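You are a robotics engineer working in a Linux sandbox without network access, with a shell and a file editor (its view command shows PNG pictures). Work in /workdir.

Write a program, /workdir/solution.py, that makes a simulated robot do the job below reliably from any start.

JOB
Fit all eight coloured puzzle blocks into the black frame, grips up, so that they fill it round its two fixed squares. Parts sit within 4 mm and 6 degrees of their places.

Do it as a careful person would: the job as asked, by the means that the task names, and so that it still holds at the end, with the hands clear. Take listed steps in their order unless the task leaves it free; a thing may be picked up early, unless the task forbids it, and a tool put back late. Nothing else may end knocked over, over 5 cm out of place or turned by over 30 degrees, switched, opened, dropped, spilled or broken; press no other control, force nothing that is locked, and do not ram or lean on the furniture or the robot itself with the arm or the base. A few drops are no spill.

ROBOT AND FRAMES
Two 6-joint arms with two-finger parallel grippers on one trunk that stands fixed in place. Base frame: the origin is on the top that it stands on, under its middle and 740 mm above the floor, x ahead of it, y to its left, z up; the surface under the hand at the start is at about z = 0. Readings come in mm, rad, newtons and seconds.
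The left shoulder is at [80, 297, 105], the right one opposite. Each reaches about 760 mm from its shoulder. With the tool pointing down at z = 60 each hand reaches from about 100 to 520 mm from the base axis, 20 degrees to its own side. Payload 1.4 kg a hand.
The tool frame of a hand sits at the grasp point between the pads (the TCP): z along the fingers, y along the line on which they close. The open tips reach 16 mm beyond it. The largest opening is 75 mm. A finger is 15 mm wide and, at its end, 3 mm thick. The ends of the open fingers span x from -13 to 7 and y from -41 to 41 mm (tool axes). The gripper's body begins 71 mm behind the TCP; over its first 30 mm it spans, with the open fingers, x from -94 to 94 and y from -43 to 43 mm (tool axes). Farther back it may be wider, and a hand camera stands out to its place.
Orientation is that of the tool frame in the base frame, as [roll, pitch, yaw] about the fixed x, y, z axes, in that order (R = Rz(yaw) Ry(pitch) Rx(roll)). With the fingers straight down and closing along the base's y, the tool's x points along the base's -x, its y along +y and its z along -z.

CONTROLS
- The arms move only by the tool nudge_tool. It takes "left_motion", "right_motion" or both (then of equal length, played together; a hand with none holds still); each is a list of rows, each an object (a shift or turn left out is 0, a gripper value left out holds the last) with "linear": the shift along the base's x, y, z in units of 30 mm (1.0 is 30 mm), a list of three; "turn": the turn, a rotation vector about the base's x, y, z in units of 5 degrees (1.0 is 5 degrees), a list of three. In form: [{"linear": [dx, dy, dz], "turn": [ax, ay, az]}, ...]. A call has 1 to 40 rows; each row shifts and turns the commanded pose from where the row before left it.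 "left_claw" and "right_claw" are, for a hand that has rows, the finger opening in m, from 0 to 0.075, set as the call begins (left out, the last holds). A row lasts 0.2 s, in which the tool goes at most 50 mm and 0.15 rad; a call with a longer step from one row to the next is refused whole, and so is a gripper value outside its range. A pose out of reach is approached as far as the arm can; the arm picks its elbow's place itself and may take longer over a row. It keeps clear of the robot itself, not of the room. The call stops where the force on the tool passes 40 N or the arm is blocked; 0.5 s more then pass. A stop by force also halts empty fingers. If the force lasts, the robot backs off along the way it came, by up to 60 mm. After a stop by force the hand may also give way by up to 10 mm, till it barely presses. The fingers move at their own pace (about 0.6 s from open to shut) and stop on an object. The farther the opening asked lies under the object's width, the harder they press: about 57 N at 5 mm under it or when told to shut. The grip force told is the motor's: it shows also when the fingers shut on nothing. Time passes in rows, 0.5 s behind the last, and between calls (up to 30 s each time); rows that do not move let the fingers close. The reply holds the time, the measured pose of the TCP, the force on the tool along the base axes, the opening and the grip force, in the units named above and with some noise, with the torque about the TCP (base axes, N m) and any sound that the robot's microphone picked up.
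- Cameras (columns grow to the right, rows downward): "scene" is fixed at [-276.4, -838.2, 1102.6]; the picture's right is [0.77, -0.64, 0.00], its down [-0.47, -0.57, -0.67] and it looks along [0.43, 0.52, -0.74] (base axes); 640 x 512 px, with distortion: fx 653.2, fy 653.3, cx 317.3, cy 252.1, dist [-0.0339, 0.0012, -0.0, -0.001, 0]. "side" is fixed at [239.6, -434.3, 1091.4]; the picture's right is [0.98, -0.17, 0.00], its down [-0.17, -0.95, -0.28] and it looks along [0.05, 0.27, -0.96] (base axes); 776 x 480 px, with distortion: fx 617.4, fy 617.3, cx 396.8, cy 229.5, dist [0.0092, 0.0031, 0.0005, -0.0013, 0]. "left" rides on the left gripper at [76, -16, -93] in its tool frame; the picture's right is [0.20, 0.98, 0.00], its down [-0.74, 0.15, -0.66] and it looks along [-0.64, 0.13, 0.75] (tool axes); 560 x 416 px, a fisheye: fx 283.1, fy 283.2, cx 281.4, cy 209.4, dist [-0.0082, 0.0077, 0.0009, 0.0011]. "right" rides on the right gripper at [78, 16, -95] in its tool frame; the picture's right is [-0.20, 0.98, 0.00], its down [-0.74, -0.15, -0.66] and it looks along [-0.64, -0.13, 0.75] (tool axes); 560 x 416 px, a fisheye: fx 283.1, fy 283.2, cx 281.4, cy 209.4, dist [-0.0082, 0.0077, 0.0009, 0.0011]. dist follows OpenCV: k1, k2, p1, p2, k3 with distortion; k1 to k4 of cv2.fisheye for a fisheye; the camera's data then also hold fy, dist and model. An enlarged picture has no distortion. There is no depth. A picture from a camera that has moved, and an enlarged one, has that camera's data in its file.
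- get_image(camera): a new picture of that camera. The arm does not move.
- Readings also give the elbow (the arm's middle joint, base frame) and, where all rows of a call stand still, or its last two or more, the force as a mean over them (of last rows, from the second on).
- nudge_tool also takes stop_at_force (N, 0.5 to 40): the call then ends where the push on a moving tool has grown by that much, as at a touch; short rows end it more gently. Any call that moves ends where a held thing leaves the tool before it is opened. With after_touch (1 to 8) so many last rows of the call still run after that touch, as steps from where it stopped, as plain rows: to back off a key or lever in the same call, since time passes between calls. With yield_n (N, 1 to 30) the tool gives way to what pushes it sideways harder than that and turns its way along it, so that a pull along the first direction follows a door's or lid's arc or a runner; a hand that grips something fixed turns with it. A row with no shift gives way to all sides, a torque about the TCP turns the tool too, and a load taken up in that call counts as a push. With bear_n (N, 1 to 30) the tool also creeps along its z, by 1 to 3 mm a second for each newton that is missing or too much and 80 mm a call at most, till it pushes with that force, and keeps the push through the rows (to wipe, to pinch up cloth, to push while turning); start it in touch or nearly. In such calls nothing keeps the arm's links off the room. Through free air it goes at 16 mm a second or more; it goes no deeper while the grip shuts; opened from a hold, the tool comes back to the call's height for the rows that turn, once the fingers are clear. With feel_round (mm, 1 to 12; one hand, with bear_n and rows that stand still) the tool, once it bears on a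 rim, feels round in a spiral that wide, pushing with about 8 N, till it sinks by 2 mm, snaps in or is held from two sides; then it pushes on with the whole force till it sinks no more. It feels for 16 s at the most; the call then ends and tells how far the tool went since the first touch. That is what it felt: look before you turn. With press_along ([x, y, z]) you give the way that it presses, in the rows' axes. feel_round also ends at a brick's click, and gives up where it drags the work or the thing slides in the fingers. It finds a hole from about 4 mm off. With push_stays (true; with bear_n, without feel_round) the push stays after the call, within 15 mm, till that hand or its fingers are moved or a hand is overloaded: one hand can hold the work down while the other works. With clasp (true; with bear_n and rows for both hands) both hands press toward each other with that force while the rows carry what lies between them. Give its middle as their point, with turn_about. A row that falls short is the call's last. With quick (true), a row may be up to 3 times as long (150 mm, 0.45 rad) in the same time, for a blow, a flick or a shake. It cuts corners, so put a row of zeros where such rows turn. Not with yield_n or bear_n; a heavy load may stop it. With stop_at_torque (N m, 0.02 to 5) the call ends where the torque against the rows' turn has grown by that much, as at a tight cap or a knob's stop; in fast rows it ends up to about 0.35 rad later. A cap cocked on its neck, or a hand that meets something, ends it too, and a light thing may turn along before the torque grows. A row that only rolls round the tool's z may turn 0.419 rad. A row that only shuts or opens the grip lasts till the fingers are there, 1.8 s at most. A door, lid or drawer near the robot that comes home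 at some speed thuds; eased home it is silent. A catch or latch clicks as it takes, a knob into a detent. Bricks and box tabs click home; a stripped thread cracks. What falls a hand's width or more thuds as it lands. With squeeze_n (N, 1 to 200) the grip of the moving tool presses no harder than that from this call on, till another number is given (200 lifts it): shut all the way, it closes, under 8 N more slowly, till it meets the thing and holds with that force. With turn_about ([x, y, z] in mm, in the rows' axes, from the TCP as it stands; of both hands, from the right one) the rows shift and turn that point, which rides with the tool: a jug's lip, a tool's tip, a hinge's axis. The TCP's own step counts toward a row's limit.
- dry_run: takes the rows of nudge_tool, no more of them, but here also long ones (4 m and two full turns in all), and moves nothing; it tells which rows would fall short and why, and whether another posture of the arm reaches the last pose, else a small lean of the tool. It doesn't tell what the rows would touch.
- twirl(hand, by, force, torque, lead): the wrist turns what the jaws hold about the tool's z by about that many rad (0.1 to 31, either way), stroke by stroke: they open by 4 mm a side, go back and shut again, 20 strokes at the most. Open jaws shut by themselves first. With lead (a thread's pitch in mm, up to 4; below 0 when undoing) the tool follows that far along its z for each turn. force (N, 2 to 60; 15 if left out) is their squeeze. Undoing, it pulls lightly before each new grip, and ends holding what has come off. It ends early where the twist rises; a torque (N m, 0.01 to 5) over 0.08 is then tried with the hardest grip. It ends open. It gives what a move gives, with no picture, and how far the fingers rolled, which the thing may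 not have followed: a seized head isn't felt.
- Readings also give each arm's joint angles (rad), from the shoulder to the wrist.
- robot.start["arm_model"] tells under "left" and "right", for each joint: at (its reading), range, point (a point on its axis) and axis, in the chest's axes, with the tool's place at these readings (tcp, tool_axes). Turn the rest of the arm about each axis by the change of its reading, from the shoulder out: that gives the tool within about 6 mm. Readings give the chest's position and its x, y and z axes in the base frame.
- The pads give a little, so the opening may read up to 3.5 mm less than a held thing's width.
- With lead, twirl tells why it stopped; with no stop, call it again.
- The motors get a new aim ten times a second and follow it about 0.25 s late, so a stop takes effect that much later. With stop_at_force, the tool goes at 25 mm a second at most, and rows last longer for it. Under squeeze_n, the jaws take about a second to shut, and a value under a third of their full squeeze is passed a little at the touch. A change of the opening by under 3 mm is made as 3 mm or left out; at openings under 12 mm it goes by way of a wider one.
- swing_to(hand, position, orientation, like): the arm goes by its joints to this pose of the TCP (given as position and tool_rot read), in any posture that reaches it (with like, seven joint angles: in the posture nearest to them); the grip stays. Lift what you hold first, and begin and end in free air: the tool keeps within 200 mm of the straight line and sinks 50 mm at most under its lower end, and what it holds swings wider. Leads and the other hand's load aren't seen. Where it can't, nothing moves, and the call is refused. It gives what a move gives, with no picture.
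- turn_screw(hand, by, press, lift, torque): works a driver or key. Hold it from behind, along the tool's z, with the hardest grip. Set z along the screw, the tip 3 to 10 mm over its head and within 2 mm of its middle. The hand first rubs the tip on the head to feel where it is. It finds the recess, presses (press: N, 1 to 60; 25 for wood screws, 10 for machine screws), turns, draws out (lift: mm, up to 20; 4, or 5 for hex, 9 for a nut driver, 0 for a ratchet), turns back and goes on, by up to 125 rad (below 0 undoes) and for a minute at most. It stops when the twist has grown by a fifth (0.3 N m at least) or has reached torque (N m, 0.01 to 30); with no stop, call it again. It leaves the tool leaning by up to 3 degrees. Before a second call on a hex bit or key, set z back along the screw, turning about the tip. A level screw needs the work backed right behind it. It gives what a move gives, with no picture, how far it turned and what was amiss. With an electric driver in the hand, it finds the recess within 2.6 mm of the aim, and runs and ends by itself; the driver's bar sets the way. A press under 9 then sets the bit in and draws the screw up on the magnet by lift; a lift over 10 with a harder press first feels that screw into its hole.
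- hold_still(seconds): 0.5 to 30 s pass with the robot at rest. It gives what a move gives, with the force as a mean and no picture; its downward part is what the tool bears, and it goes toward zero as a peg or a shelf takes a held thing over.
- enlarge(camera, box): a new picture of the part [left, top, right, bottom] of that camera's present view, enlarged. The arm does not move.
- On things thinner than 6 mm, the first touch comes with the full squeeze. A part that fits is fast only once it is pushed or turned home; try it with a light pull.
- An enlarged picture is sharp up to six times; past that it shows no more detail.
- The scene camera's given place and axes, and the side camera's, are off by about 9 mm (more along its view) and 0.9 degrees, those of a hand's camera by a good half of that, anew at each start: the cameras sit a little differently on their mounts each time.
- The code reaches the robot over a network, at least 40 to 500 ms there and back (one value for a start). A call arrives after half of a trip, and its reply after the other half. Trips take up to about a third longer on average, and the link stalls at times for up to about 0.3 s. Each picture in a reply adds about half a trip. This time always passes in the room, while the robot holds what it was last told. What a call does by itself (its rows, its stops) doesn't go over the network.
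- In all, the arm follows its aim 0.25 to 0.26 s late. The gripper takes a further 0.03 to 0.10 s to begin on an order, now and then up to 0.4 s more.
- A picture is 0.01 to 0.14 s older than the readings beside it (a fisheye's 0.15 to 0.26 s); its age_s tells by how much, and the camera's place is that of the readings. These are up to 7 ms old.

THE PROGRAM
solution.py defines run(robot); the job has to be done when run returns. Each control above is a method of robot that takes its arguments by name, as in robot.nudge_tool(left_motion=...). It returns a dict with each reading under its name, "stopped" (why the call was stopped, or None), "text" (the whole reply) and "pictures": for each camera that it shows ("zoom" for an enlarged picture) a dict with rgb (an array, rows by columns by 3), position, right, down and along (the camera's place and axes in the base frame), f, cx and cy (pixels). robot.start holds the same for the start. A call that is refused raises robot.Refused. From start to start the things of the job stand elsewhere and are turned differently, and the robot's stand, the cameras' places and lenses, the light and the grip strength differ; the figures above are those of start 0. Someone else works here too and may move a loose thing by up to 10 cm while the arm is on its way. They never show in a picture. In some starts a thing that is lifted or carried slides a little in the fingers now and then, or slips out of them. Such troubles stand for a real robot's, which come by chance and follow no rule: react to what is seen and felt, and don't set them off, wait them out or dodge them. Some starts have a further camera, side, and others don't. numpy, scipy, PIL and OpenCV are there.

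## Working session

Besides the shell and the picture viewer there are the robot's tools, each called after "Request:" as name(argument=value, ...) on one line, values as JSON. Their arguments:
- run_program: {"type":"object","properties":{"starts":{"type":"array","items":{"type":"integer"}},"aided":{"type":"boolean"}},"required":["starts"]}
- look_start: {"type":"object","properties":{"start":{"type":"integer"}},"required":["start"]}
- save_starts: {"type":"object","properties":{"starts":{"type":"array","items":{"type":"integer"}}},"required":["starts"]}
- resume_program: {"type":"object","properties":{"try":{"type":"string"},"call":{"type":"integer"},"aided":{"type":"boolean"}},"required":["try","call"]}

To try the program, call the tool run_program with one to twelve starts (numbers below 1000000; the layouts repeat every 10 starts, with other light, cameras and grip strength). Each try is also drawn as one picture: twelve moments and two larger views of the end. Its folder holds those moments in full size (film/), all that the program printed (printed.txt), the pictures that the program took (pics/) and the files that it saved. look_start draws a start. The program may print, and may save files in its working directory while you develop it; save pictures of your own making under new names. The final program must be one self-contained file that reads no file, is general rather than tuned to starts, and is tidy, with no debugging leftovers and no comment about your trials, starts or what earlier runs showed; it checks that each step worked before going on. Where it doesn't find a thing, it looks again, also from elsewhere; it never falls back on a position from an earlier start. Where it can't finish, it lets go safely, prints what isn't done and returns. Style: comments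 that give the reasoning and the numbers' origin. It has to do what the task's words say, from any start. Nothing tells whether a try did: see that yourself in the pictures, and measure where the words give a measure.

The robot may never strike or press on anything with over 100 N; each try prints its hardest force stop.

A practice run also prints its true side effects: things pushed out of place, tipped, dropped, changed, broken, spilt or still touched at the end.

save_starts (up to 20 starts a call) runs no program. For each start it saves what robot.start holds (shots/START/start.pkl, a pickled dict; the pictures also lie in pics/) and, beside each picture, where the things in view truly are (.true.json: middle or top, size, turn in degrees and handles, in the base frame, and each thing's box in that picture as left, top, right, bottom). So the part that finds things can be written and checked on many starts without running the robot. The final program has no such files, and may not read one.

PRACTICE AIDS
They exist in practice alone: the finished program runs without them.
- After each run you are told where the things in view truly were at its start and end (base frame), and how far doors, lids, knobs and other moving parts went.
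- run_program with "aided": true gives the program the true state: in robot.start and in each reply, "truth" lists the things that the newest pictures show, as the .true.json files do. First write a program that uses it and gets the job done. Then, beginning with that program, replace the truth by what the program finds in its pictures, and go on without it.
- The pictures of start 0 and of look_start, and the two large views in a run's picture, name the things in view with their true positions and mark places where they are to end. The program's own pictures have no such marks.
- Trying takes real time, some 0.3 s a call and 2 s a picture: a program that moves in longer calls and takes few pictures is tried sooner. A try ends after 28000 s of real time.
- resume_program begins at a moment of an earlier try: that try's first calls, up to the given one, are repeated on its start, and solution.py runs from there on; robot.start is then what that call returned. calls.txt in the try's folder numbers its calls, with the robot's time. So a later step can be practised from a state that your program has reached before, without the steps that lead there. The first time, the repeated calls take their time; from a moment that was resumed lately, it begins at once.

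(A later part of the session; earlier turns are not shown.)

```bash
cd /workdir && cat src/g_job.py
```

```text
# ---------------------------------------------------------------- the job
WIDE, AJAR = 75, 32  # mm: the fingers' opening to look between them, and to pass over a grip
CARRY = 52  # mm over the board: a carried block's underside clears the grips in the frame by 18 mm
LOOSE = [8, 8, 8, 0.06, 0.06, 0.06]  # how far a reading may be off after a long move (mm, rad)
NEAR = [3, 3, 3, 0.02, 0.02, 0.02]  # and after a short one
RESTING = [0.3, 0.3, 0.02, 0.0005, 0.0005, 0.008]  # how far a placed block may have been nudged


class Setback(Exception):
    """A step did not work; the block has to be looked for afresh."""


def note(*words):
    pass


class Job:
    def __init__(self, robot):
        self.robot = robot
        self.arm = Arm(robot, "right")
        self.model = self.arm.model
        self.eye = Eye(robot, self.arm)
        self.site = self.puzzle = None  # the frame's pose as the arm's readings place it, and its layout
        self.loose, self.placed = {}, {}  # blocks' poses: in the base frame, and in the frame's
        self.held = None  # the held block's pose in the tool's frame

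    # ------------------------------------------------------------ looking
    def viewpoint(self, point, height, turn=0.0):
        """A pose from which the camera sees a point beyond or between the fingertips."""
        radius, bearing = self.model.radius(point), self.model.bearing(point)
        for lean, back in ((0, 0), (10, 20), (20, 45), (30, 70), (35, 100), (40, 140), (40, 220)):
            goal = pointing(self.model.at(max(radius - back, 130), bearing, height), bearing + turn, np.radians(lean))
            if self.model.posture(goal) is not None:
                return goal
        raise Setback("it is out of reach")

    def rounds(self):
        """Poses from which the hand's camera sees all that the arm can reach, high above the T-shirts."""
        for radius, bearings in ((330, (15, -20, 50, -55)), (170, (-20, 30, 70))):
            for bearing in np.radians(bearings):
                yield pointing(self.model.at(radius, bearing, 170), bearing, 0.1)

    def overviews(self):
        yield View(self.robot.get_image(camera="scene")["pictures"]["scene"])
        for goal in self.rounds():
            self.arm.go(goal, WIDE)
            yield self.eye.look()

    def hints(self, solid, z):
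        """Rough places of a part, from one overview after another."""
        for view in self.overviews():
            for _, at in guesses(view, solid, self.model.at(280, 0.3, 0), 500, z)[:3]:
                body = fit(view, solid, at)
                if body.support > 0.55 and body.seen > 30 and self.model.radius(body.at[:3, 3]) < 780:
                    yield body.at
                    break

    def close_look(self, solid, at, spread=NEAR):
        """Fits a part, known to a few mm, in an enlarged picture. Returns its pose, or None."""
        view = self.eye.look(moved(at, solid.corners), margin=6 + 2 * spread[0])
        body = Body(solid, at, np.multiply(spread, 2))
        refine(view, [body], reaches_for(view, at[:3, 3], 2 * spread[0]))
        note("close", view, [body], None)
        return body.at if body.support > 0.45 and body.seen > 15 else None

    def inspect(self, solid, at, height, turn=0.0):
        """Goes to look at a part that should be near a place. Returns its pose, or None."""
        self.arm.go(self.viewpoint(at[:3, 3], height, turn), WIDE)
        view = self.eye.look()
        body = search(view, solid, at[:3, 3], 100, FLOOR_Z if solid.name == "frame" else BOARD_Z)
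        body = body if body and body.support > 0.5 else search(view, solid, at[:3, 3], 200, BOARD_Z)
        note("inspect", view, [body] if body else [], None)
        return self.close_look(solid, body.at) if body and body.support > 0.4 else None

    def prepare(self):
        """Finds where the hand's camera sits."""
        self.arm.go(pose((150 - self.arm.tool[2, 3]) * UP) @ self.arm.tool, 50)
        for goal in [None, *self.rounds()]:
            if goal is not None:
                self.arm.go(goal, 50)
            self.arm.grip(50)
            if self.eye.calibrate():
                return
        raise Setback("the hand's camera does not show the fingertips")

    def read_puzzle(self):
        """Finds the frame and its two fixed squares, and works out where each block belongs."""
        bare = frame_solid([])
        grid = list(itertools.product(range(COLUMNS), range(ROWS)))
        tops = np.c_[cell_centre(grid), np.full(len(grid), RIM)]
        for hint in self.hints(bare, FLOOR_Z):
            for turn in (0, 0.8, -0.8):
                at = self.inspect(bare, hint, 160, turn)
                if at is None:
                    break
                view = self.eye.look(moved(at, bare.corners))
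                pixels = view.project(moved(inverse(view.pose) @ at, tops))
                dark = cv2.blur(view.likeness("frame"), (9, 9))
                dark = sample(dark, pixels[None])[0] * view.shows(pixels)
                fixed = [grid[i] for i in np.argsort(-dark)[:2]]
                cover = exact_cover(set(grid) - set(fixed), list(SHAPES)) if np.sort(dark)[-2] > 0.5 else None
                note("squares", fixed, np.sort(dark)[-4:])
                if cover:
                    self.site, self.puzzle = at, Puzzle(fixed, cover)
                    return
        raise Setback("the frame with its two fixed squares is not to be seen")

    def find(self, name):
        """Looks for a block where it was last seen, then everywhere."""
        solid = BLOCKS[name]
        last = [self.loose[name]] if name in self.loose else []
        for hint in itertools.chain(last, self.hints(solid, BOARD_Z)):
            for turn in (0, 0.7):
                at = self.inspect(solid, hint, 105, turn)
                if at is not None:
                    self.loose[name] = at
                    return at
        self.loose.pop(name, None)
        raise Setback("it is not to be seen")

    # ------------------------------------------------------------ choosing a hold
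    def strain(self, block, hold):
        """How awkward a hold is for the arm with the block at a pose; infinite where it cannot be had."""
        postures = [self.model.posture(T) for T in (block @ hold, self.raised(block @ hold, CARRY))]
        if any(joints is None for joints in postures):
            return np.inf
        return max(max(abs(joints[5]) - 1.6, 0) + max(0.75 - joints[2], 0) + max(joints[3] - 1.35, 0)
                   for joints in postures)

    def raised(self, tool, height):
        """A pose that much higher; a leaning hand draws back as it rises, or it would run out of reach."""
        if tool[2, 2] < -0.93:
            return pose(height * UP) @ tool
        return backed(tool, height / max(-tool[2, 2], 0.6))

    def direct_hold(self, name, block):
        """The best hold with which a block can be taken and then put in its place, or None."""
        place, best, cheapest = self.site @ self.puzzle.places[name], None, np.inf
        middle = np.r_[np.mean(SHAPES[name], 0), 0]
        for lean, quarters in itertools.product(np.radians([0, 6, 12, 18]), range(4)):
            hold = hold_pose(quarters * np.pi / 2, lean)
            # The fingers hide what lies beyond them, so the block's bulk is best toward the camera.
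            cost = 2 * lean - 0.2 * middle @ hold[:3, 0]
            for at in (block, place):
                cost += self.strain(at, hold) if cost < cheapest else np.inf
            if cost < cheapest:
                best, cheapest = hold, cost
        return best

    def clearance(self, name, points):
        """The least distance, seen from above, from some points to the frame and to other blocks."""
        points = np.reshape(points, (-1, 3))
        out = np.abs(moved(inverse(self.site), points)[:, :2]) - self.puzzle.solid.boxes.max((0, 1))[:2]
        least = np.linalg.norm(np.maximum(out, 0), axis=1).min()
        for other, at in self.loose.items():
            if other != name:
                cells = moved(at, np.c_[CELL * np.array(SHAPES[other]), np.zeros(5)])
                least = min(least, np.linalg.norm(points[:, None, :2] - cells[:, :2], axis=2).min() - 0.7 * CELL)
        return least

    def camera_is_clear(self, name, tool):
        """A hand that leans far carries its camera low. The camera's case reaches 25 mm from its lens."""
        camera = (tool @ self.eye.mount)[:3, 3]
        return camera[2] > 80 or (camera[2] > 28 and self.clearance(name, camera) > 35)

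    def rough_hold(self, name, block):
        """Any hold with which a block can be taken, if need be by its grip's corners."""
        holds = [(lean + 2 * abs(twist), hold_pose(quarters * np.pi / 2 + twist, lean))
                 for lean in np.radians(range(0, 53, 4)) for quarters in range(4)
                 for twist in np.radians([0, -15, 15, -30, 30, 45])]
        for _, hold in sorted(holds, key=lambda entry: entry[0]):
            if self.camera_is_clear(name, block @ hold) and self.strain(block, hold) < 0.35:
                return hold
        raise Setback("it is out of reach")

    def free_spot(self, name):
        """A flat pose on the board at which to set the held block down and take it afresh."""
        hold, spots = inverse(self.held), []
        cells = np.c_[CELL * np.array(SHAPES[name]), np.zeros(5)]
        here = (self.arm.tool @ self.held)[:3, 3]
        for x, y, yaw in itertools.product(range(-280, 281, 20), range(-90, 91, 20), np.radians(range(0, 360, 15))):
            at = self.site @ pose([x, y, BOARD_Z - FLOOR_Z], yaw * UP)
            if abs(x) > 120 and 220 < self.model.radius(at[:3, 3]) < 450:
                askew = np.cos(yaw_of(at @ hold @ pose(turn=(0, np.pi, 0))) - self.model.bearing(at[:3, 3]))
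                spots.append((np.linalg.norm(at[:3, 3] - here) - 60 * askew, at))
        spots.sort(key=lambda spot: spot[0])
        for room in (55, 35, 22):
            for _, at in spots:
                if (self.clearance(name, moved(at, cells)) > room and self.camera_is_clear(name, at @ hold)
                        and self.strain(at, hold) < 0.2 and self.direct_hold(name, at) is not None):
                    return at
        return None

    # ------------------------------------------------------------ taking and setting down
    def take(self, name, block, hold):
        """Closes in on a block's grip, looking again at each stage, and lifts it."""
        arm, solid = self.arm, BLOCKS[name]
        for distance, spread, within in ((35, LOOSE, 3), (0, NEAR, 1.5), (0, NEAR, 1.5), (0, NEAR, 2)):
            goal = backed(block @ hold, distance)
            arm.go(goal, AJAR, pace=15 if distance else 8)
            arm.settle(goal, within)
            block = self.close_look(solid, block, spread)
            if block is None:
                raise Setback("it is no longer where it was")
            self.loose[name] = block
            off = six(inverse(backed(block @ hold, distance)) @ arm.tool)
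            note("take", distance, off * [1, 1, 1, 57, 57, 57])
            if distance:
                arm.settle(backed(block @ hold, distance), 2)
            elif (np.abs(off) < [2, 2, 2, 0.05, 0.04, 0.025]).all():
                break
        self.held = inverse(arm.tool) @ block
        arm.grip(0)
        note("gripped", arm.opening)
        if not 8 < arm.opening < 20:
            raise Setback("the fingers missed its grip")
        arm.go(self.raised(arm.tool, CARRY), pace=12)
        self.check_hold(name)

    def check_hold(self, name):
        """Measures how the block sits in the fingers."""
        solid = BLOCKS[name]
        if self.arm.opening > 8:
            for spread in (NEAR, [5, 5, 5, 0.2, 0.2, 0.2]):
                at = self.close_look(solid, self.arm.tool @ self.held, spread)
                if at is not None:
                    note("held", six(inverse(self.held) @ inverse(self.arm.tool) @ at) * [1, 1, 1, 57, 57, 57])
                    self.held = inverse(self.arm.tool) @ at
                    return
        raise Setback("it has left the fingers")

    def let_go(self):
        self.arm.grip(AJAR)
        self.held = None
        self.arm.go(self.raised(self.arm.tool, 45), pace=12)

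    def set_down(self, name):
        """Puts the held block on a free spot, from which a better hold can be had."""
        spot = self.free_spot(name)
        if spot is None:
            raise Setback("there is no free spot to set it down")
        goal = spot @ inverse(self.held)
        self.loose[name] = spot
        self.arm.go(self.raised(goal, CARRY))
        self.arm.go(self.raised(goal, 14), pace=10)
        self.touch_down()
        self.loose[name] = self.arm.tool @ self.held
        self.let_go()

    def touch_down(self):
        """Lowers the held block in small steps till the arm's readings show that it follows no more."""
        arm, goal = self.arm, self.arm.tool
        for _ in range(14):
            goal = pose(-3 * UP) @ goal
            arm.go(goal, learn=False)
            note("down", arm.tool[2, 3], goal[2, 3])
            if arm.tool[2, 3] - goal[2, 3] > 7:
                return
        raise Setback("it found nothing to stand on")

    # ------------------------------------------------------------ fitting
    def sight(self, name, spread, margin=12):
        """Fits the frame, the placed blocks and the held one in one picture. Returns the held one's pose."""
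        arm, held = self.arm, self.held is not None
        place = self.puzzle.places[name]
        rim = np.array(list(itertools.product((-margin, margin), (-margin, margin), [0])))
        points = moved(place, BLOCKS[name].corners).reshape(-1, 1, 3) + rim
        points = moved(self.site, points.reshape(-1, 3))
        if held:
            points = np.r_[points, moved(arm.tool @ self.held, BLOCKS[name].corners).reshape(-1, 3)]
        view = self.eye.look(points, margin=4)
        camera = inverse(self.site) @ view.pose
        frame = Body(self.puzzle.solid, np.eye(4))
        others = {other: Body(BLOCKS[other], at) for other, at in self.placed.items()}
        own = [Body(BLOCKS[name], inverse(self.site) @ arm.tool @ self.held, [1, 1, 1, 0.03, 0.03, 0.03], True)] if held else []
        bodies = [frame, *others.values(), *own]
        reaches = reaches_for(view, self.site[:3, 3] + place[:3, 3], 2 * spread[0])
        camera = refine(view, bodies, reaches[:-3], camera, spread)
        for body in others.values():
            body.spread = RESTING
        camera = refine(view, bodies, reaches[-3:], camera, spread)
        note("sight", view, bodies, camera)
        if sum(body.matched for body in bodies[:len(others) + 1]) < 0.4 * sum(body.seen for body in bodies[:len(others) + 1]):
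            raise Setback("the frame is not where it was expected")
        self.site = view.pose @ inverse(camera)
        self.placed = {other: body.at if body.support > 0.5 else self.placed[other] for other, body in others.items()}
        if not held:
            return None
        if own[0].support < 0.45:
            self.check_hold(name)
        else:
            self.held = inverse(arm.tool) @ self.site @ own[0].at
        return self.block_in_frame()

    def block_in_frame(self, joints=None):
        return inverse(self.site) @ (self.arm.tool if joints is None else self.model.forward(joints)) @ self.held

    def slopes(self, name):
        """How the held block's x, y, turn and height change with each joint."""
        def state(joints):
            at = self.block_in_frame(joints)
            return np.r_[self.puzzle.offset(name, at), at[2, 3]]
        joints = self.arm.joints
        return np.array([state(joints + 1e-4 * step) - state(joints) for step in np.eye(6)]).T * 1e4

    def trim(self, name, target, tries=10):
        """Brings the held block's x, y and turn to a target with the three light wrist joints alone."""
        arm, extra = self.arm, np.zeros(6)
        for _ in range(tries):
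            off = target - self.puzzle.offset(name, self.block_in_frame())
            turn = np.r_[0, 0, 0, np.linalg.solve(self.slopes(name)[:3, 3:], off)]
            way = np.sign(turn) * (np.abs(turn) > [1, 1, 1, 0.001, 0.0012, 0.003])
            note("trim", off * [1, 1, 57], turn[3:] * 1000)
            if not way.any():
                break
            before = arm.joints
            extra *= extra * way > 0
            arm.play([before + arm.centre + way * (0.8 * arm.band + np.abs(turn)) + extra] * 2)
            extra += 0.002 * way * (np.abs(arm.joints - before) < 0.5 * np.abs(turn))
        arm.play([arm.joints + arm.centre])

    def bring(self, name, offset, z, within=1.5):
        goal = self.site @ self.puzzle.shifted(name, offset, z) @ inverse(self.held)
        self.arm.go(goal, pace=6)
        self.arm.settle(goal, within)

    def sink(self, name, depth):
        """Lowers the block with the shoulder joint alone; friction holds the others still."""
        turn = np.eye(6)[1] * -depth / self.slopes(name)[3, 1]
        self.arm.follow([self.arm.joints + turn / 2, self.arm.joints + turn], learn=False)

    def fit_in(self, name):
        arm, puzzle = self.arm, self.puzzle
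        arm.go(self.site @ puzzle.shifted(name, np.zeros(3), CARRY - 5) @ inverse(self.held))
        self.sight(name, LOOSE, margin=45)
        self.bring(name, np.zeros(3), TALL + 6)
        self.sight(name, NEAR, margin=30)
        for attempt in range(6):
            target = puzzle.best_offset(name, self.placed)
            self.bring(name, target, THICK + 3)
            for _ in range(5):
                at = self.sight(name, NEAR)
                target = puzzle.best_offset(name, self.placed)
                slopes = self.slopes(name)
                drift = slopes[:3, 1] / slopes[3, 1] * (THICK - 2 - at[2, 3])
                off = puzzle.offset(name, at) + drift - target
                note("gate", name, off * [1, 1, 57], at[2, 3], np.degrees(tilt_of(at)), target * [1, 1, 57],
                     puzzle.room(name, puzzle.shifted(name, target, 0), self.placed))
                if (np.abs(off) < [0.35, 0.35, 0.007]).all():
                    break
                self.trim(name, target - drift)
            self.sink(name, at[2, 3] - THICK + 4)
            at = self.sight(name, NEAR)
            note("entered", puzzle.offset(name, at) * [1, 1, 57], at[2, 3], np.degrees(tilt_of(at)))
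            if at[2, 3] < THICK - 2.2:
                break
        else:
            raise Setback("it does not go in")
        goal = self.site @ puzzle.shifted(name, target, -1) @ inverse(self.held)
        arm.go(goal, pace=3, learn=False)
        at = self.sight(name, NEAR)
        note("floor", puzzle.offset(name, at) * [1, 1, 57], at[2, 3], np.degrees(tilt_of(at)))
        self.trim(name, target, 5)
        at = self.sight(name, NEAR)
        note("trimmed", puzzle.offset(name, at) * [1, 1, 57], at[2, 3], np.degrees(tilt_of(at)))
        self.let_go()
        self.loose.pop(name)
        self.placed[name] = puzzle.shifted(name, puzzle.offset(name, at), 0)
        self.sight(name, NEAR, margin=30)
        self.sight(name, NEAR, margin=60)
        note("placed", *(f"{n[:3]} {puzzle.offset(n, T) * [1, 1, 57]}" for n, T in self.placed.items()))

    def do_block(self, name):
        block = self.find(name)
        hold = self.direct_hold(name, block)
        note("block", name, six(block), hold is not None)
        if hold is None:
            self.take(name, block, self.rough_hold(name, block))
            self.set_down(name)
        else:
            self.take(name, block, hold)
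            self.fit_in(name)

    def work(self):
        self.prepare()
        view = View(self.robot.start["pictures"]["scene"])
        for name, solid in BLOCKS.items():
            body = search(view, solid, self.model.at(280, 0.3, 0), 500, BOARD_Z)
            if body and body.support > 0.55:
                self.loose[name] = body.at
        self.read_puzzle()
        for _ in range(20):
            left = [name for name in BLOCKS if name not in self.placed]
            if not left:
                break
            name = min(left, key=lambda n: self.model.radius(self.loose[n][:3, 3]) if n in self.loose else 0)
            self.do_block(name)


def run(robot):
    Job(robot).work()
```

```bash
cd /workdir && ls runs && cat runs/008_*/printed.txt | cut -c1-170 | head -230
```

```text
002_start2
003_start6
004_start5
005_start15
006_start6
007_start8
008_start8
   [1] inspect fra 0.94/370
   [2] close fra 0.96/371
squares [(2, 2), (6, 5)] [0.01 0.05 0.95 1.  ]
   [3] inspect yel 1.00/119
   [4] close yel 0.91/135
block yellow [ 478.52 -125.77   11.55    0.03   -0.05    0.16] True
   [5] close yel 0.91/127
take 35 [ 1.43 -2.11 -0.29  1.13  0.29  0.04]
   [6] close yel 0.89/126
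take 0 [ 0.21 -0.23 -1.42 -0.06  0.06  0.11]
gripped 12.00
   [7] close yel 0.94/87
held [ 0.09 -0.17  0.2  -0.4   0.57 -0.26]
   [8] sight fra 0.75/448 yel 0.89/85
   [9] sight fra 0.67/371 yel 0.95/86
   [10] sight fra 0.73/211 yel 0.99/87
gate yellow [ 0.83  0.31 -0.03] 13.86 0.11 [ 0.12  0.07 -0.03] 0.87
trim [-0.83 -0.31  0.03] [-2.21  3.08 -0.59]
trim [-0.46  0.02  0.04] [-0.55  2.02 -0.65]
trim [-0.53 -0.04 -0.08] [-0.99  2.68  1.33]
trim [-0.53 -0.04 -0.08] [-0.99  2.68  1.33]
trim [-0.46 -0.04 -0.08] [-0.9   2.39  1.31]
trim [-0.4   0.03 -0.08] [-0.55  2.22  1.3 ]
trim [-0.12 -0.23 -0.07] [-1.06  0.38  1.32]
trim [-0.68  0.58 -0.19] [0.74 5.1  3.23]
trim [-0.23  0.19 -0.19] [0.08 2.21 3.26]
trim [-0.37  0.19 -0.19] [-0.12  2.87  3.26]
   [11] sight fra 0.74/218 yel 0.95/80
gate yellow [-0.72  0.49 -0.37] 14.11 0.30 [ 0.12  0.07 -0.03] 0.87
trim [ 0.72 -0.49  0.37] [-0.12 -5.87 -6.48]
trim [ 0.64 -0.22  0.09] [ 0.31 -3.77 -1.51]
trim [0.49 0.27 0.09] [ 1.74 -2.1  -1.56]
trim [-0.08  0.11  0.31] [ 0.68 -0.71 -5.52]
trim [ 1.24 -0.5  -0.2 ] [-0.14 -5.96  3.54]
trim [ 0.67  0.18 -0.2 ] [ 1.34 -1.93  3.48]
trim [ 0.06 -0.08  0.08] [-0.05 -0.8  -1.47]
   [12] sight fra 0.74/217 yel 0.98/87
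gate yellow [ 0.33 -0.02  0.11] 14.02 0.14 [ 0.12  0.07 -0.03] 0.87
   [13] sight fra 0.75/207 yel 0.99/81
entered [0.84 0.49 0.14] 6.09 1.63
   [14] sight fra 0.67/218 yel 0.97/72
floor [0.41 0.79 0.33] 0.49 1.60
trim [-0.29 -0.72 -0.36] [-3.34  1.43  6.44]
trim [-0.28 -0.81 -0.08] [-3.27  0.03  1.44]
trim [-0.52 -0.69 -0.13] [-3.28  1.62  2.45]
trim [-0.38 -0.54 -0.19] [-2.63  1.49  3.43]
trim [-0.32 -0.54 -0.13] [-2.48  0.99  2.43]
   [15] sight fra 0.66/220 yel 0.97/77
trimmed [-0.08 -0.63 -0.1 ] 0.46 1.32
   [16] sight fra 0.74/347 yel 0.87/90
   [17] sight fra 0.83/433 yel 1.00/82
placed yel [-0.16 -1.03 -0.11]
   [18] inspect pur 0.91/148
   [19] close pur 0.82/160
block purple [ 251.34 -119.99   12.55    0.03   -0.07    1.67] True
   [20] close pur 0.85/137
take 35 [ 1.7  -1.97 -1.55 -0.18  0.19 -0.29]
   [21] close pur 0.83/143
take 0 [-2.18 -0.45  0.57  0.37  0.02 -0.13]
   [22] close pur 0.77/140
take 0 [-0.74 -1.26 -0.56  0.53 -0.13 -0.12]
gripped 12.00
   [23] close pur 0.93/120
held [ 0.01 -1.46  0.19 -0.4   0.36 -0.24]
   [24] sight fra 0.77/225 yel 0.84/82 pur 0.86/114
   [25] sight fra 0.76/131 yel 0.88/32 pur 0.87/115
   [26] sight fra 0.77/99 yel 1.00/6 pur 0.98/119
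gate purple [-0.35  0.69 -0.13] 13.37 1.65 [-0.3   0.14 -0.22] 0.56
trim [ 0.35 -0.69  0.13] [-0.95 -4.37 -2.3 ]
trim [-0.05  0.28  0.18] [ 0.16  0.49 -3.23]
trim [0.02 0.05 0.18] [-0.19 -0.68 -3.23]
trim [-0.21 -0.12  0.07] [-1.   -0.07 -1.28]
trim [0.12 0.66 0.07] [ 1.79  1.83 -1.21]
trim [0.39 0.13 0.18] [ 1.05 -1.56 -3.13]
trim [-0.69  0.42 -0.04] [-0.85  4.07  0.75]
trim [-0.08 -0.05  0.07] [-0.48 -0.23 -1.2 ]
   [27] sight fra 0.77/95 yel 1.00/9 pur 0.97/119
gate purple [-0.76 -0.02  0.05] 13.31 1.72 [-0.33  0.14 -0.23] 0.53
trim [ 0.76  0.02 -0.05] [ 2.25 -2.24  0.78]
trim [0.56 0.   0.02] [ 1.54 -1.94 -0.39]
trim [0.57 0.01 0.02] [ 1.57 -1.92 -0.39]
trim [ 0.01 -0.22  0.03] [-0.55 -0.99 -0.44]
   [28] sight fra 0.76/95 yel 1.00/12 pur 0.97/119
gate purple [-0.36 -0.08  0.07] 13.40 1.83 [-0.33  0.13 -0.23] 0.51
trim [ 0.36  0.08 -0.07] [ 1.33 -0.59  1.18]
trim [ 0.36  0.12 -0.07] [ 1.45 -0.44  1.19]
trim [-0.92 -0.78 -0.  ] [-4.46  0.04  0.15]
trim [-0.45 -0.19 -0.01] [-1.71  0.79  0.19]
trim [-0.44 -0.07 -0.12] [-1.16  1.69  2.18]
trim [ 0.36 -0.19 -0.07] [ 0.68 -1.6   1.27]
trim [-0.24  0.23 -0.01] [-0.1   1.74  0.18]
trim [ 0.4  -0.26 -0.07] [ 0.61 -2.02  1.22]
trim [-0.03  0.31 -0.01] [0.69 1.35 0.16]
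trim [ 0.32 -0.17 -0.01] [ 0.51 -1.66  0.23]
   [29] sight fra 0.80/91 yel 1.00/9 pur 0.97/120
gate purple [-0.27  0.23  0.12] 13.62 1.84 [-0.33  0.13 -0.23] 0.52
   [30] sight fra 0.78/103 yel 1.00/12 pur 0.94/119
entered [-0.35  0.49 -0.2 ] 6.46 2.85
   [31] sight fra 0.71/112 yel 1.00/10 pur 0.98/101
floor [ 0.77  0.3  -0.06] 0.58 0.08
trim [-1.1  -0.17 -0.17] [-3.15  3.7   3.1 ]
trim [-1.   -0.49  0.05] [-4.06  1.21 -0.77]
trim [-0.78 -0.55  0.05] [-3.6   0.26 -0.78]
trim [-0.79 -0.2   0.05] [-2.79  1.61 -0.79]
trim [-0.4  -0.28 -0.01] [-1.75  0.29  0.24]
   [32] sight fra 0.68/110 yel 1.00/9 pur 0.82/100
trimmed [ 0.2  -0.08  0.24] 0.62 1.44
   [33] sight fra 0.83/181 yel 0.83/30 pur 0.83/103
   [34] sight fra 0.84/320 yel 0.82/68 pur 0.96/76
placed yel [-0.48 -1.33 -0.4 ] pur [ 0.47  0.15 -0.32]
   [35] inspect blu 0.91/95
   [36] close blu 0.81/134
block blue [ 271.22 -315.      9.64    0.34    0.03   -1.95] True
   [37] close blu 0.86/104
take 35 [-2.45  0.97  3.71  1.03  0.11  0.03]
   [38] close blu 0.86/115
take 0 [ 0.11 -0.99 -1.91  0.63 -0.22 -0.05]
gripped 12.00
   [39] close blu 0.92/75
held [ 0.16  1.22  0.16 -0.11 -0.28  0.4 ]
   [40] sight fra 0.96/171 yel 0.90/146 pur 0.92/122 blu 0.95/74
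   [41] sight fra 0.92/119 yel 0.79/98 pur 0.83/109 blu 0.93/75
   [42] sight fra 0.87/94 yel 1.00/12 pur 0.97/33 blu 0.96/75
gate blue [-0.22  0.28 -0.26] 15.52 0.66 [-0.25 -0.32 -0.32] 0.54
   [43] sight fra 0.92/99 yel 1.00/13 pur 0.96/23 blu 0.98/64
entered [-0.23 -0.07 -0.62] 5.90 1.58
   [44] sight fra 0.89/115 yel 1.00/14 pur 0.94/16 blu 0.97/64
floor [ 1.85  0.53 -0.07] 0.52 0.37
trim [-2.1  -0.85 -0.25] [-6.54  6.22  4.57]
trim [-1.83 -0.75 -0.21] [-5.75  5.38  3.76]
trim [-1.7  -0.74 -0.09] [-5.73  4.67  1.7 ]
trim [-1.62 -0.85 -0.2 ] [-5.55  4.22  3.74]
trim [-1.44  0.12  0.01] [-2.93  6.05 -0.13]
   [45] sight fra 0.91/100 yel 1.00/11 pur 0.86/22 blu 0.92/64
trimmed [ 0.73 -0.49 -0.33] 0.32 0.16
   [46] sight fra 0.85/149 yel 0.70/101 pur 0.81/93 blu 0.84/87
   [47] sight fra 0.87/265 yel 0.97/115 pur 0.99/111 blu 1.00/64
placed yel [-0.11 -1.7  -0.04] pur [ 0.64 -0.04 -0.4 ] blu [ 0.72 -0.31 -0.36]
   [48] inspect ora 0.93/134
   [49] close ora 0.80/161
block orange [106.36 -58.62  12.71   0.06   0.04  -1.04] False
   [50] close ora 0.90/123
take 35 [ 1.6   2.17  0.12  0.02  0.73 -0.49]
   [51] close ora 0.76/121
take 0 [-1.08  2.61 -0.74 -0.03  0.44  0.04]
   [52] close ora 0.76/120
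take 0 [-0.03  0.23  1.81  0.47  0.15  0.08]
gripped 12.00
   [53] close ora 0.95/85
held [ 0.02 -0.11 -0.06 -0.05 -0.07  0.1 ]
down 41.60 38.70
down 41.40 35.70
down 40.80 32.70
   [54] inspect ora 1.00/110
   [55] close ora 0.84/143
block orange [140.96 -79.93  10.95   0.07   0.02  -0.28] True
   [56] close ora 0.89/134
take 35 [ 3.82  0.17  3.18  0.19  1.27 -0.37]
   [57] close ora 0.81/129
take 0 [-0.58  1.56 -0.12 -0.15  0.14  0.32]
gripped 12.00
   [58] close ora 0.88/94
held [-0.1   1.45 -0.61 -0.05  0.07 -0.07]
   [59] sight fra 0.83/138 yel 1.00/32 pur 0.83/86 blu 0.81/70 ora 0.97/91
   [60] sight fra 0.88/115 yel 0.00/0 pur 0.69/77 blu 0.75/75 ora 0.98/93
   [61] sight fra 0.76/82 yel 0.00/0 pur 0.79/28 blu 0.84/62 ora 0.98/86
gate orange [-0.17  1.71 -0.34] 14.01 0.12 [ 0.   -0.14 -0.06] 0.82
trim [ 0.17 -1.71  0.34] [-4.48 -6.84 -5.77]
trim [ 0.37 -0.98  0.28] [-1.9  -5.39 -4.85]
trim [ 0.17 -0.89  0.05] [-2.29 -3.44 -0.84]
trim [-0.44 -0.12  0.05] [-1.23  1.33 -0.88]
trim [ 0.58 -0.31  0.05] [ 0.31 -3.49 -0.92]
trim [ 0.23 -0.15  0.17] [ 0.21 -2.02 -2.92]
trim [0.16 0.08 0.05] [ 0.62 -0.62 -0.94]
   [62] sight fra 0.72/88 yel 0.00/0 pur 0.67/27 blu 0.82/66 ora 0.97/91
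gate orange [ 0.56 -0.61  0.  ] 13.73 0.77 [-0.02 -0.13 -0.09] 0.76
trim [-0.56  0.61 -0.  ] [0.69 4.12 0.05]
trim [ 0.35  0.5  -0.  ] [ 2.25 -0.02  0.01]
trim [-0.62  0.01 -0.  ] [-1.26  2.67  0.12]
trim [-0.07  0.44 -0.  ] [1.19 1.58 0.04]
trim [-0.2  -0.18 -0.  ] [-0.98  0.36  0.11]
   [63] sight fra 0.70/87 yel 0.00/0 pur 0.70/27 blu 0.87/67 ora 1.00/94
gate orange [ 0.95 -0.23  0.04] 14.03 0.79 [-0.03 -0.12 -0.1 ] 0.74
trim [-0.95  0.23 -0.04] [-1.34  4.79  0.71]
trim [-0.54  0.44 -0.04] [0.18 3.69 0.66]
trim [-0.16  0.6  -0.04] [1.45 2.51 0.62]
trim [-0.19 -0.55 -0.04] [-2.13 -0.63  0.74]
trim [-0.2   0.21 -0.04] [0.17 1.59 0.66]
trim [-0.06  0.21 -0.04] [0.47 1.01 0.65]
   [64] sight fra 0.74/87 yel 0.00/0 pur 0.67/30 blu 0.87/67 ora 0.96/95
gate orange [0.3  0.41 0.05] 14.27 0.60 [-0.04 -0.12 -0.12] 0.73
trim [-0.3  -0.41 -0.05] [-1.94  0.25  0.97]
trim [-0.19 -0.1  -0.05] [-0.76  0.7   0.94]
   [65] sight fra 0.74/87 yel 0.00/0 pur 0.69/29 blu 0.84/67 ora 0.98/94
gate orange [0.29 0.32 0.06] 14.23 0.75 [-0.05 -0.12 -0.13] 0.72
   [66] sight fra 0.76/83 yel 0.00/0 pur 0.64/25 blu 0.88/51 ora 0.96/74
entered [ 0.75  0.65 -0.09] 4.89 1.80
   [67] sight fra 0.69/86 yel 0.00/0 pur 0.79/28 blu 0.83/52 ora 0.90/52
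floor [0.65 0.78 0.02] 0.21 0.63
trim [-0.69 -0.9  -0.15] [-4.37  0.91  2.78]
trim [-0.84 -1.07 -0.15] [-5.17  1.04  2.8 ]
trim [-0.63 -0.99 -0.15] [-4.51  0.36  2.79]
trim [-0.7  -0.71 -0.15] [-3.78  1.47  2.76]
trim [-0.14 -0.63 -0.15] [-2.38 -0.63  2.73]
   [68] sight fra 0.71/89 yel 0.00/0 pur 0.62/29 blu 0.89/63 ora 0.97/68
trimmed [0.16 0.07 0.02] 0.46 0.62
   [69] sight fra 0.86/133 yel 1.00/5 pur 0.74/73 blu 0.97/91 ora 0.86/80
   [70] sight fra 0.88/169 yel 0.85/85 pur 0.93/72 blu 0.86/65 ora 1.00/38
placed yel [-0.8  -1.81 -0.16] pur [ 0.12 -0.22 -0.58] blu [ 0.18 -0.35 -0.53] ora [ 0.04 -0.59 -0.11]
   [71] inspect tea 1.00/79
   [72] close tea 0.86/123
block teal [ 358.29 -390.86    7.45    0.01   -0.04   -0.79] True
   [73] close tea 0.78/132
take 35 [ 3.43 -1.26  2.28  1.43  0.43 -0.45]
   [74] close tea 0.75/114
take 0 [ 2.51 -0.39 -0.53  0.25  0.46 -0.34]
   [75] close tea 0.81/115
take 0 [ 0.19 -1.64  1.09  0.27 -0.02 -0.06]
gripped 12.00
   [76] close tea 0.92/95
held [-1.98 -0.05 -0.03 -0.14 -0.12  0.85]
   [77] sight fra 0.86/306 yel 0.88/58 pur 0.84/97 blu 1.00/4 ora 0.60/20 tea 0.93/87
   [78] sight fra 0.77/314 yel 0.85/48 pur 0.91/107 blu 0.79/14 ora 0.52/21 tea 0.95/84
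   [79] sight fra 0.52/176 yel 0.84/86 pur 0.96/55 blu 0.92/12 ora 1.00/10 tea 0.95/95
gate teal [ 1.45  1.22 -0.11] 15.23 0.06 [ 0.16 -0.19 -0.71] 0.58
trim [-1.45 -1.22  0.11] [-6.63  2.55 -1.79]
trim [ 0.44  0.41 -0.  ] [ 2.16 -0.74  0.05]
trim [ 0.5  -0.27  0.05] [ 0.19 -3.09 -0.89]
trim [ 0.68 -0.12  0.17] [ 1.12 -3.77 -2.92]
trim [0.09 0.28 0.11] [ 1.14  0.04 -1.94]
```

```bash
cd /workdir && cat t12.py && cat t10.py && ls runs/008_start8
```

```text
# bundle calibration of visual geometry from sight pictures
from dev import *
import dev, sys
run=8; FX=fixed_of(run)
names=['FOOT','THICK','GRIP','TALL','GAP','WALL','RIM','BEVEL']; g=np.array([getattr(dev,n) for n in names],float)
def solids(g):
    for n,x in zip(names,g): setattr(dev,n,x)
    S={n:block_solid(n) for n in SHAPES}; dev.GAP=.5; S['frame']=frame_solid(FX); return S
items=[]
for n in range(8,158):
    tag,v,B,cam=ov(run,n)
    if tag=='sight' and (not any(b[3] for b in B) or n%6==0):
        items.append([n,v,[Body(None,at,None if nm=='frame' else [1,1,1,.03,.03,.03] if h else [1,1,.001,1e-5,1e-5,.03],h) for nm,at,ex,h,s,m in B],cam,[b[0] for b in B]])
print(len(items))
for it in range(4):
    S=solids(g); D=[solids(g+.01*e) for e in np.eye(len(g))]; H=np.zeros((len(g),)*2); p=np.zeros(len(g)); allres=[]
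    for item in items:
        n,v,bodies,cam,nms=item
        for b,nm in zip(bodies,nms): b.solid=S[nm]
        cam=item[3]=refine(v,bodies,[8,3,2] if it<2 else [2,2],cam,[5,5,5,.05,.05,.05])
        A=[];y=[];W=[]
        for k,(b,nm,(i,f,nr,w)) in enumerate(zip(bodies,nms,match_edges(v,cam,bodies,3,False))):
            res=lambda s,T,c:((f-v.project(moved(inverse(c)@T,s.points[i])))*nr).sum(1)
            e=res(b.solid,b.at,cam); J=np.zeros((len(e),len(g)+6+6*len(bodies)))
            for a in range(len(g)): J[:,a]=(e-res(D[a][nm],b.at,cam))/.01
            for j in range(6):
                d=np.eye(6)[j]*1e-4; P=pose(d[:3],d[3:]); J[:,len(g)+j]=(e-res(b.solid,b.at,cam@P))/1e-4
                if nm!='frame' and (b.held or j in(0,1,5)): J[:,len(g)+6+6*k+j]=(e-res(b.solid,b.at@P,cam))/1e-4
            A.append(J);y.append(e);W.append(w)
        A=np.vstack(A);y=np.concatenate(y);W=np.concatenate(W)/(1+(y/.8)**2); allres.append(y)
        h=A.T@(A*W[:,None])+1e-3*np.eye(A.shape[1]); q=A.T@(W*y); m=len(g); K=np.linalg.solve(h[m:,m:],h[m:,:m]).T
        H+=h[:m,:m]-K@h[m:,:m]; p+=q[:m]-K@q[m:]
    g=g+1.3*np.linalg.solve(H,p); print(dict(zip(names,g.round(2))).values(),np.median(np.abs(np.concatenate(allres))).round(3))
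P=Puzzle(FX,exact_cover(set(itertools.product(range(7),range(6)))-set(FX),list(SHAPES)))
np.set_printoptions(precision=1)
for n,v,bodies,cam,nms in items: print(n,' '.join(f'{nm[0]}{P.offset(nm,b.at)*[1,1,57]}' for b,nm in zip(bodies,nms) if nm!='frame' and not b.held)[:150])
from dev import *
import sys
cam=sys.argv[1]; ims=[]
for n in map(int,sys.argv[2:]):
    s=load(n); v=View(s['pictures'][cam]); T=[t for t in truth(n) if t['name']=='puzzle block']; t0=time.time(); out=[]; B=[]
    for name,solid in [('frame',frame_solid([])),*BLOCKS.items()]:
        b=search(v,solid,np.array([400,-150.]),500,FLOOR_Z if name=='frame' else BOARD_Z)
        if b is None: out.append(name+' -'); continue
        c=moved(b.at,solid.corners.reshape(-1,3).max(0)/2+solid.corners.reshape(-1,3).min(0)/2)
        d=min(np.hypot(*(c-t['centre'])[:2]) for t in (T if name!='frame' else [t for t in truth(n) if 'frame' in t['name']]))
        out.append(f'{name[:3]} {b.score:.2f}/{b.support:.2f}/{b.seen}/{d:.0f}'); B.append(b)
    print(n,f'{time.time()-t0:.1f}s',' '.join(out)); ims.append(overlay(v,B,z=1.5))
sheet(ims[:4],2,'view/s.png')
calls.txt
film
film.png
log.pkl
ov
pics
printed.txt
solution.py
```

```bash
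cd /workdir && cat runs/008_*/printed.txt | cut -c1-200 | tail -n +231 | grep -v '^trim \|sight\|close' | head -120; tail -5 runs/008_start8/calls.txt
```

```text
gate teal [-0.05 -1.06 -0.19] 14.30 0.31 [ 0.16 -0.17 -0.74] 0.54
gate teal [-0.4   0.19 -0.13] 14.52 0.20 [ 0.18 -0.16 -0.76] 0.53
gate teal [-0.06 -0.14  0.05] 14.73 0.07 [ 0.17 -0.15 -0.77] 0.52
entered [ 0.45  0.11 -0.63] 6.06 1.94
floor [ 0.38  0.93 -0.68] 0.79 0.57
trimmed [ 0.04  0.17 -0.98] 0.82 0.37
placed yel [-0.29 -0.92 -0.23] pur [ 0.41  0.84 -0.29] blu [ 0.47  0.25 -0.34] ora [ 0.23  0.25 -0.12] tea [ 0.05 -0.15 -1.11]
   [88] inspect red 0.90/153
block red [154.62  57.36   9.9    0.23  -0.61  -2.51] False
take 35 [ 1.53 -6.17 -1.45  0.5   0.37  0.26]
take 0 [-3.11  0.78  1.34  0.02 -0.13 -0.18]
take 0 [-0.84  0.75 -0.78  0.18 -0.35  0.07]
gripped 12.00
held [ 0.58  0.33  0.33 -0.21 -0.09  0.48]
down 50.40 47.70
down 50.10 44.70
down 49.30 41.70
   [94] inspect red 1.00/116
block red [206.09 -16.28  10.66   0.02  -0.09   2.59] True
take 35 [ 4.43  0.49  3.12  0.58  0.98 -0.01]
take 0 [0.49 0.93 0.4  0.15 0.16 0.09]
gripped 12.00
held [ 0.53 -0.83  0.58 -0.4  -0.36  0.15]
gate red [-0.31  2.06 -0.2 ] 13.24 0.53 [ 0.17 -0.56  0.17] 0.42
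gate red [-0.64  1.42 -0.07] 13.67 0.63 [ 0.13 -0.69  0.11] 0.30
gate red [ 0.25 -0.41 -0.02] 14.18 1.02 [ 0.08 -0.77  0.06] 0.22
gate red [ 0.38 -0.18 -0.03] 14.41 1.23 [ 0.08 -0.79  0.05] 0.21
gate red [ 0.43 -0.12 -0.09] 14.50 1.22 [ 0.09 -0.78  0.11] 0.21
entered [ 0.2  -2.3  -0.01] 12.77 1.74
gate red [ 0.48  1.9  -0.09] 12.81 0.53 [ 0.04 -0.81  0.19] 0.17
gate red [ 1.15 -0.85 -0.01] 12.67 0.71 [ 0.06 -0.77  0.21] 0.21
gate red [-0.43  0.01  0.07] 12.56 0.87 [ 0.07 -0.78  0.2 ] 0.20
gate red [-0.36  0.05  0.09] 12.68 0.77 [ 0.05 -0.78  0.19] 0.21
gate red [-0.37 -0.03  0.08] 12.59 0.91 [ 0.06 -0.75  0.2 ] 0.23
entered [0.99 1.52 0.19] 6.65 2.28
floor [ 0.85  1.24 -0.11] 2.67 0.77
trimmed [0.68 0.93 0.06] 2.61 0.69
placed yel [-0.04 -0.2   0.15] pur [ 0.6   0.37 -0.22] blu [ 0.84 -0.2  -0.26] ora [ 0.74 -0.25 -0.11] tea [ 0.19 -0.33 -0.76] red [0.58 0.29 0.11]
   [117] inspect gre 1.00/127
block green [344.75  -5.47  14.16   0.    -0.1    2.56] True
take 35 [ 2.72  1.45  2.23 -0.27  1.43 -0.85]
take 0 [-0.97  1.83 -0.82  0.89 -0.15  0.18]
gripped 12.00
held [-0.13 -1.16 -0.15  1.24  0.14 -0.25]
gate green [-1.18  1.73 -0.49] 12.66 0.32 [ 0.33 -0.2   0.66] 0.37
gate green [ 0.88 -1.09  0.31] 11.68 0.88 [ 0.33 -0.2   0.65] 0.35
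gate green [0.01 0.31 0.11] 12.12 0.66 [ 0.27 -0.17  0.73] 0.30
entered [0.56 0.64 0.87] 4.77 1.73
floor [-0.68  1.23  0.32] -0.26 0.11
trimmed [-0.71  0.71  0.36] -0.61 0.41
placed yel [-0.13 -0.09 -0.19] pur [ 0.74 -0.21 -0.43] blu [ 0.54 -0.46 -0.32] ora [ 0.64 -0.56 -0.07] tea [ 0.67 -0.75 -0.47] red [ 0.32  1.07 -0.5 ] gre [-0.28  0.94  0.62]
   [132] inspect whi 0.96/123
block white [ 546.27 -411.53   13.13   -0.04   -0.05    1.4 ] False
take 35 [-1.07  1.88 -3.18  0.05  0.19 -0.36]
take 0 [-1.38 -0.88 -0.86 -0.06  0.36  0.04]
gripped 12.00
held [-1.04  0.28  1.16  0.15  0.2  -0.03]
down 41.90 38.50
down 40.60 35.50
down 40.40 32.50
   [137] inspect whi 0.97/148
block white [ 497.75 -392.59   10.78   -0.04   -0.05    1.28] True
take 35 [ 2.78 -5.11 -0.25  1.84  0.11  0.65]
take 0 [-1.07 -2.   -1.33  0.32 -0.53 -0.17]
take 0 [ 0.08 -1.25  1.28 -0.13 -1.11 -0.39]
gripped 12.00
held [-0.17 -1.16 -0.02 -0.19  0.61  0.34]
gate white [ 0.15  0.85 -0.01] 13.65 0.68 [0.32 0.19 0.63] 0.31
gate white [-0.02  0.35 -0.02] 14.02 0.45 [0.3  0.2  0.67] 0.31
entered [-0.85 -0.71  0.64] 13.79 0.59
gate white [ 1.39 -0.77  0.16] 12.67 0.55 [0.28 0.21 0.66] 0.30
gate white [1.41 0.61 0.1 ] 12.65 0.49 [0.27 0.25 0.63] 0.31
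gate white [1.53 0.41 0.09] 12.83 0.55 [0.26 0.28 0.65] 0.31
gate white [1.5  0.39 0.09] 13.10 0.50 [0.25 0.27 0.67] 0.30
gate white [1.29 0.19 0.11] 13.15 0.31 [0.24 0.3  0.69] 0.26
entered [1.05 0.79 0.68] 5.81 1.79
floor [-0.38  0.6  -0.21] 2.40 2.97
trimmed [-0.58  0.42  0.64] 2.52 2.91
placed yel [-0.22  0.59 -0.29] pur [ 0.28  0.5  -0.14] blu [ 0.33 -0.38  0.08] ora [ 0.54 -0.53 -0.14] tea [0.42 0.69 0.05] red [ 0.51  1.18 -0.26] gre [-0.19  1.11  0.54] whi [-0.73  0.64  0.5 ]
630 773.0 s enlarge
631 775.3 s nudge_tool
632 777.2 s nudge_tool
633 777.3 s enlarge
634 778.1 s enlarge
```

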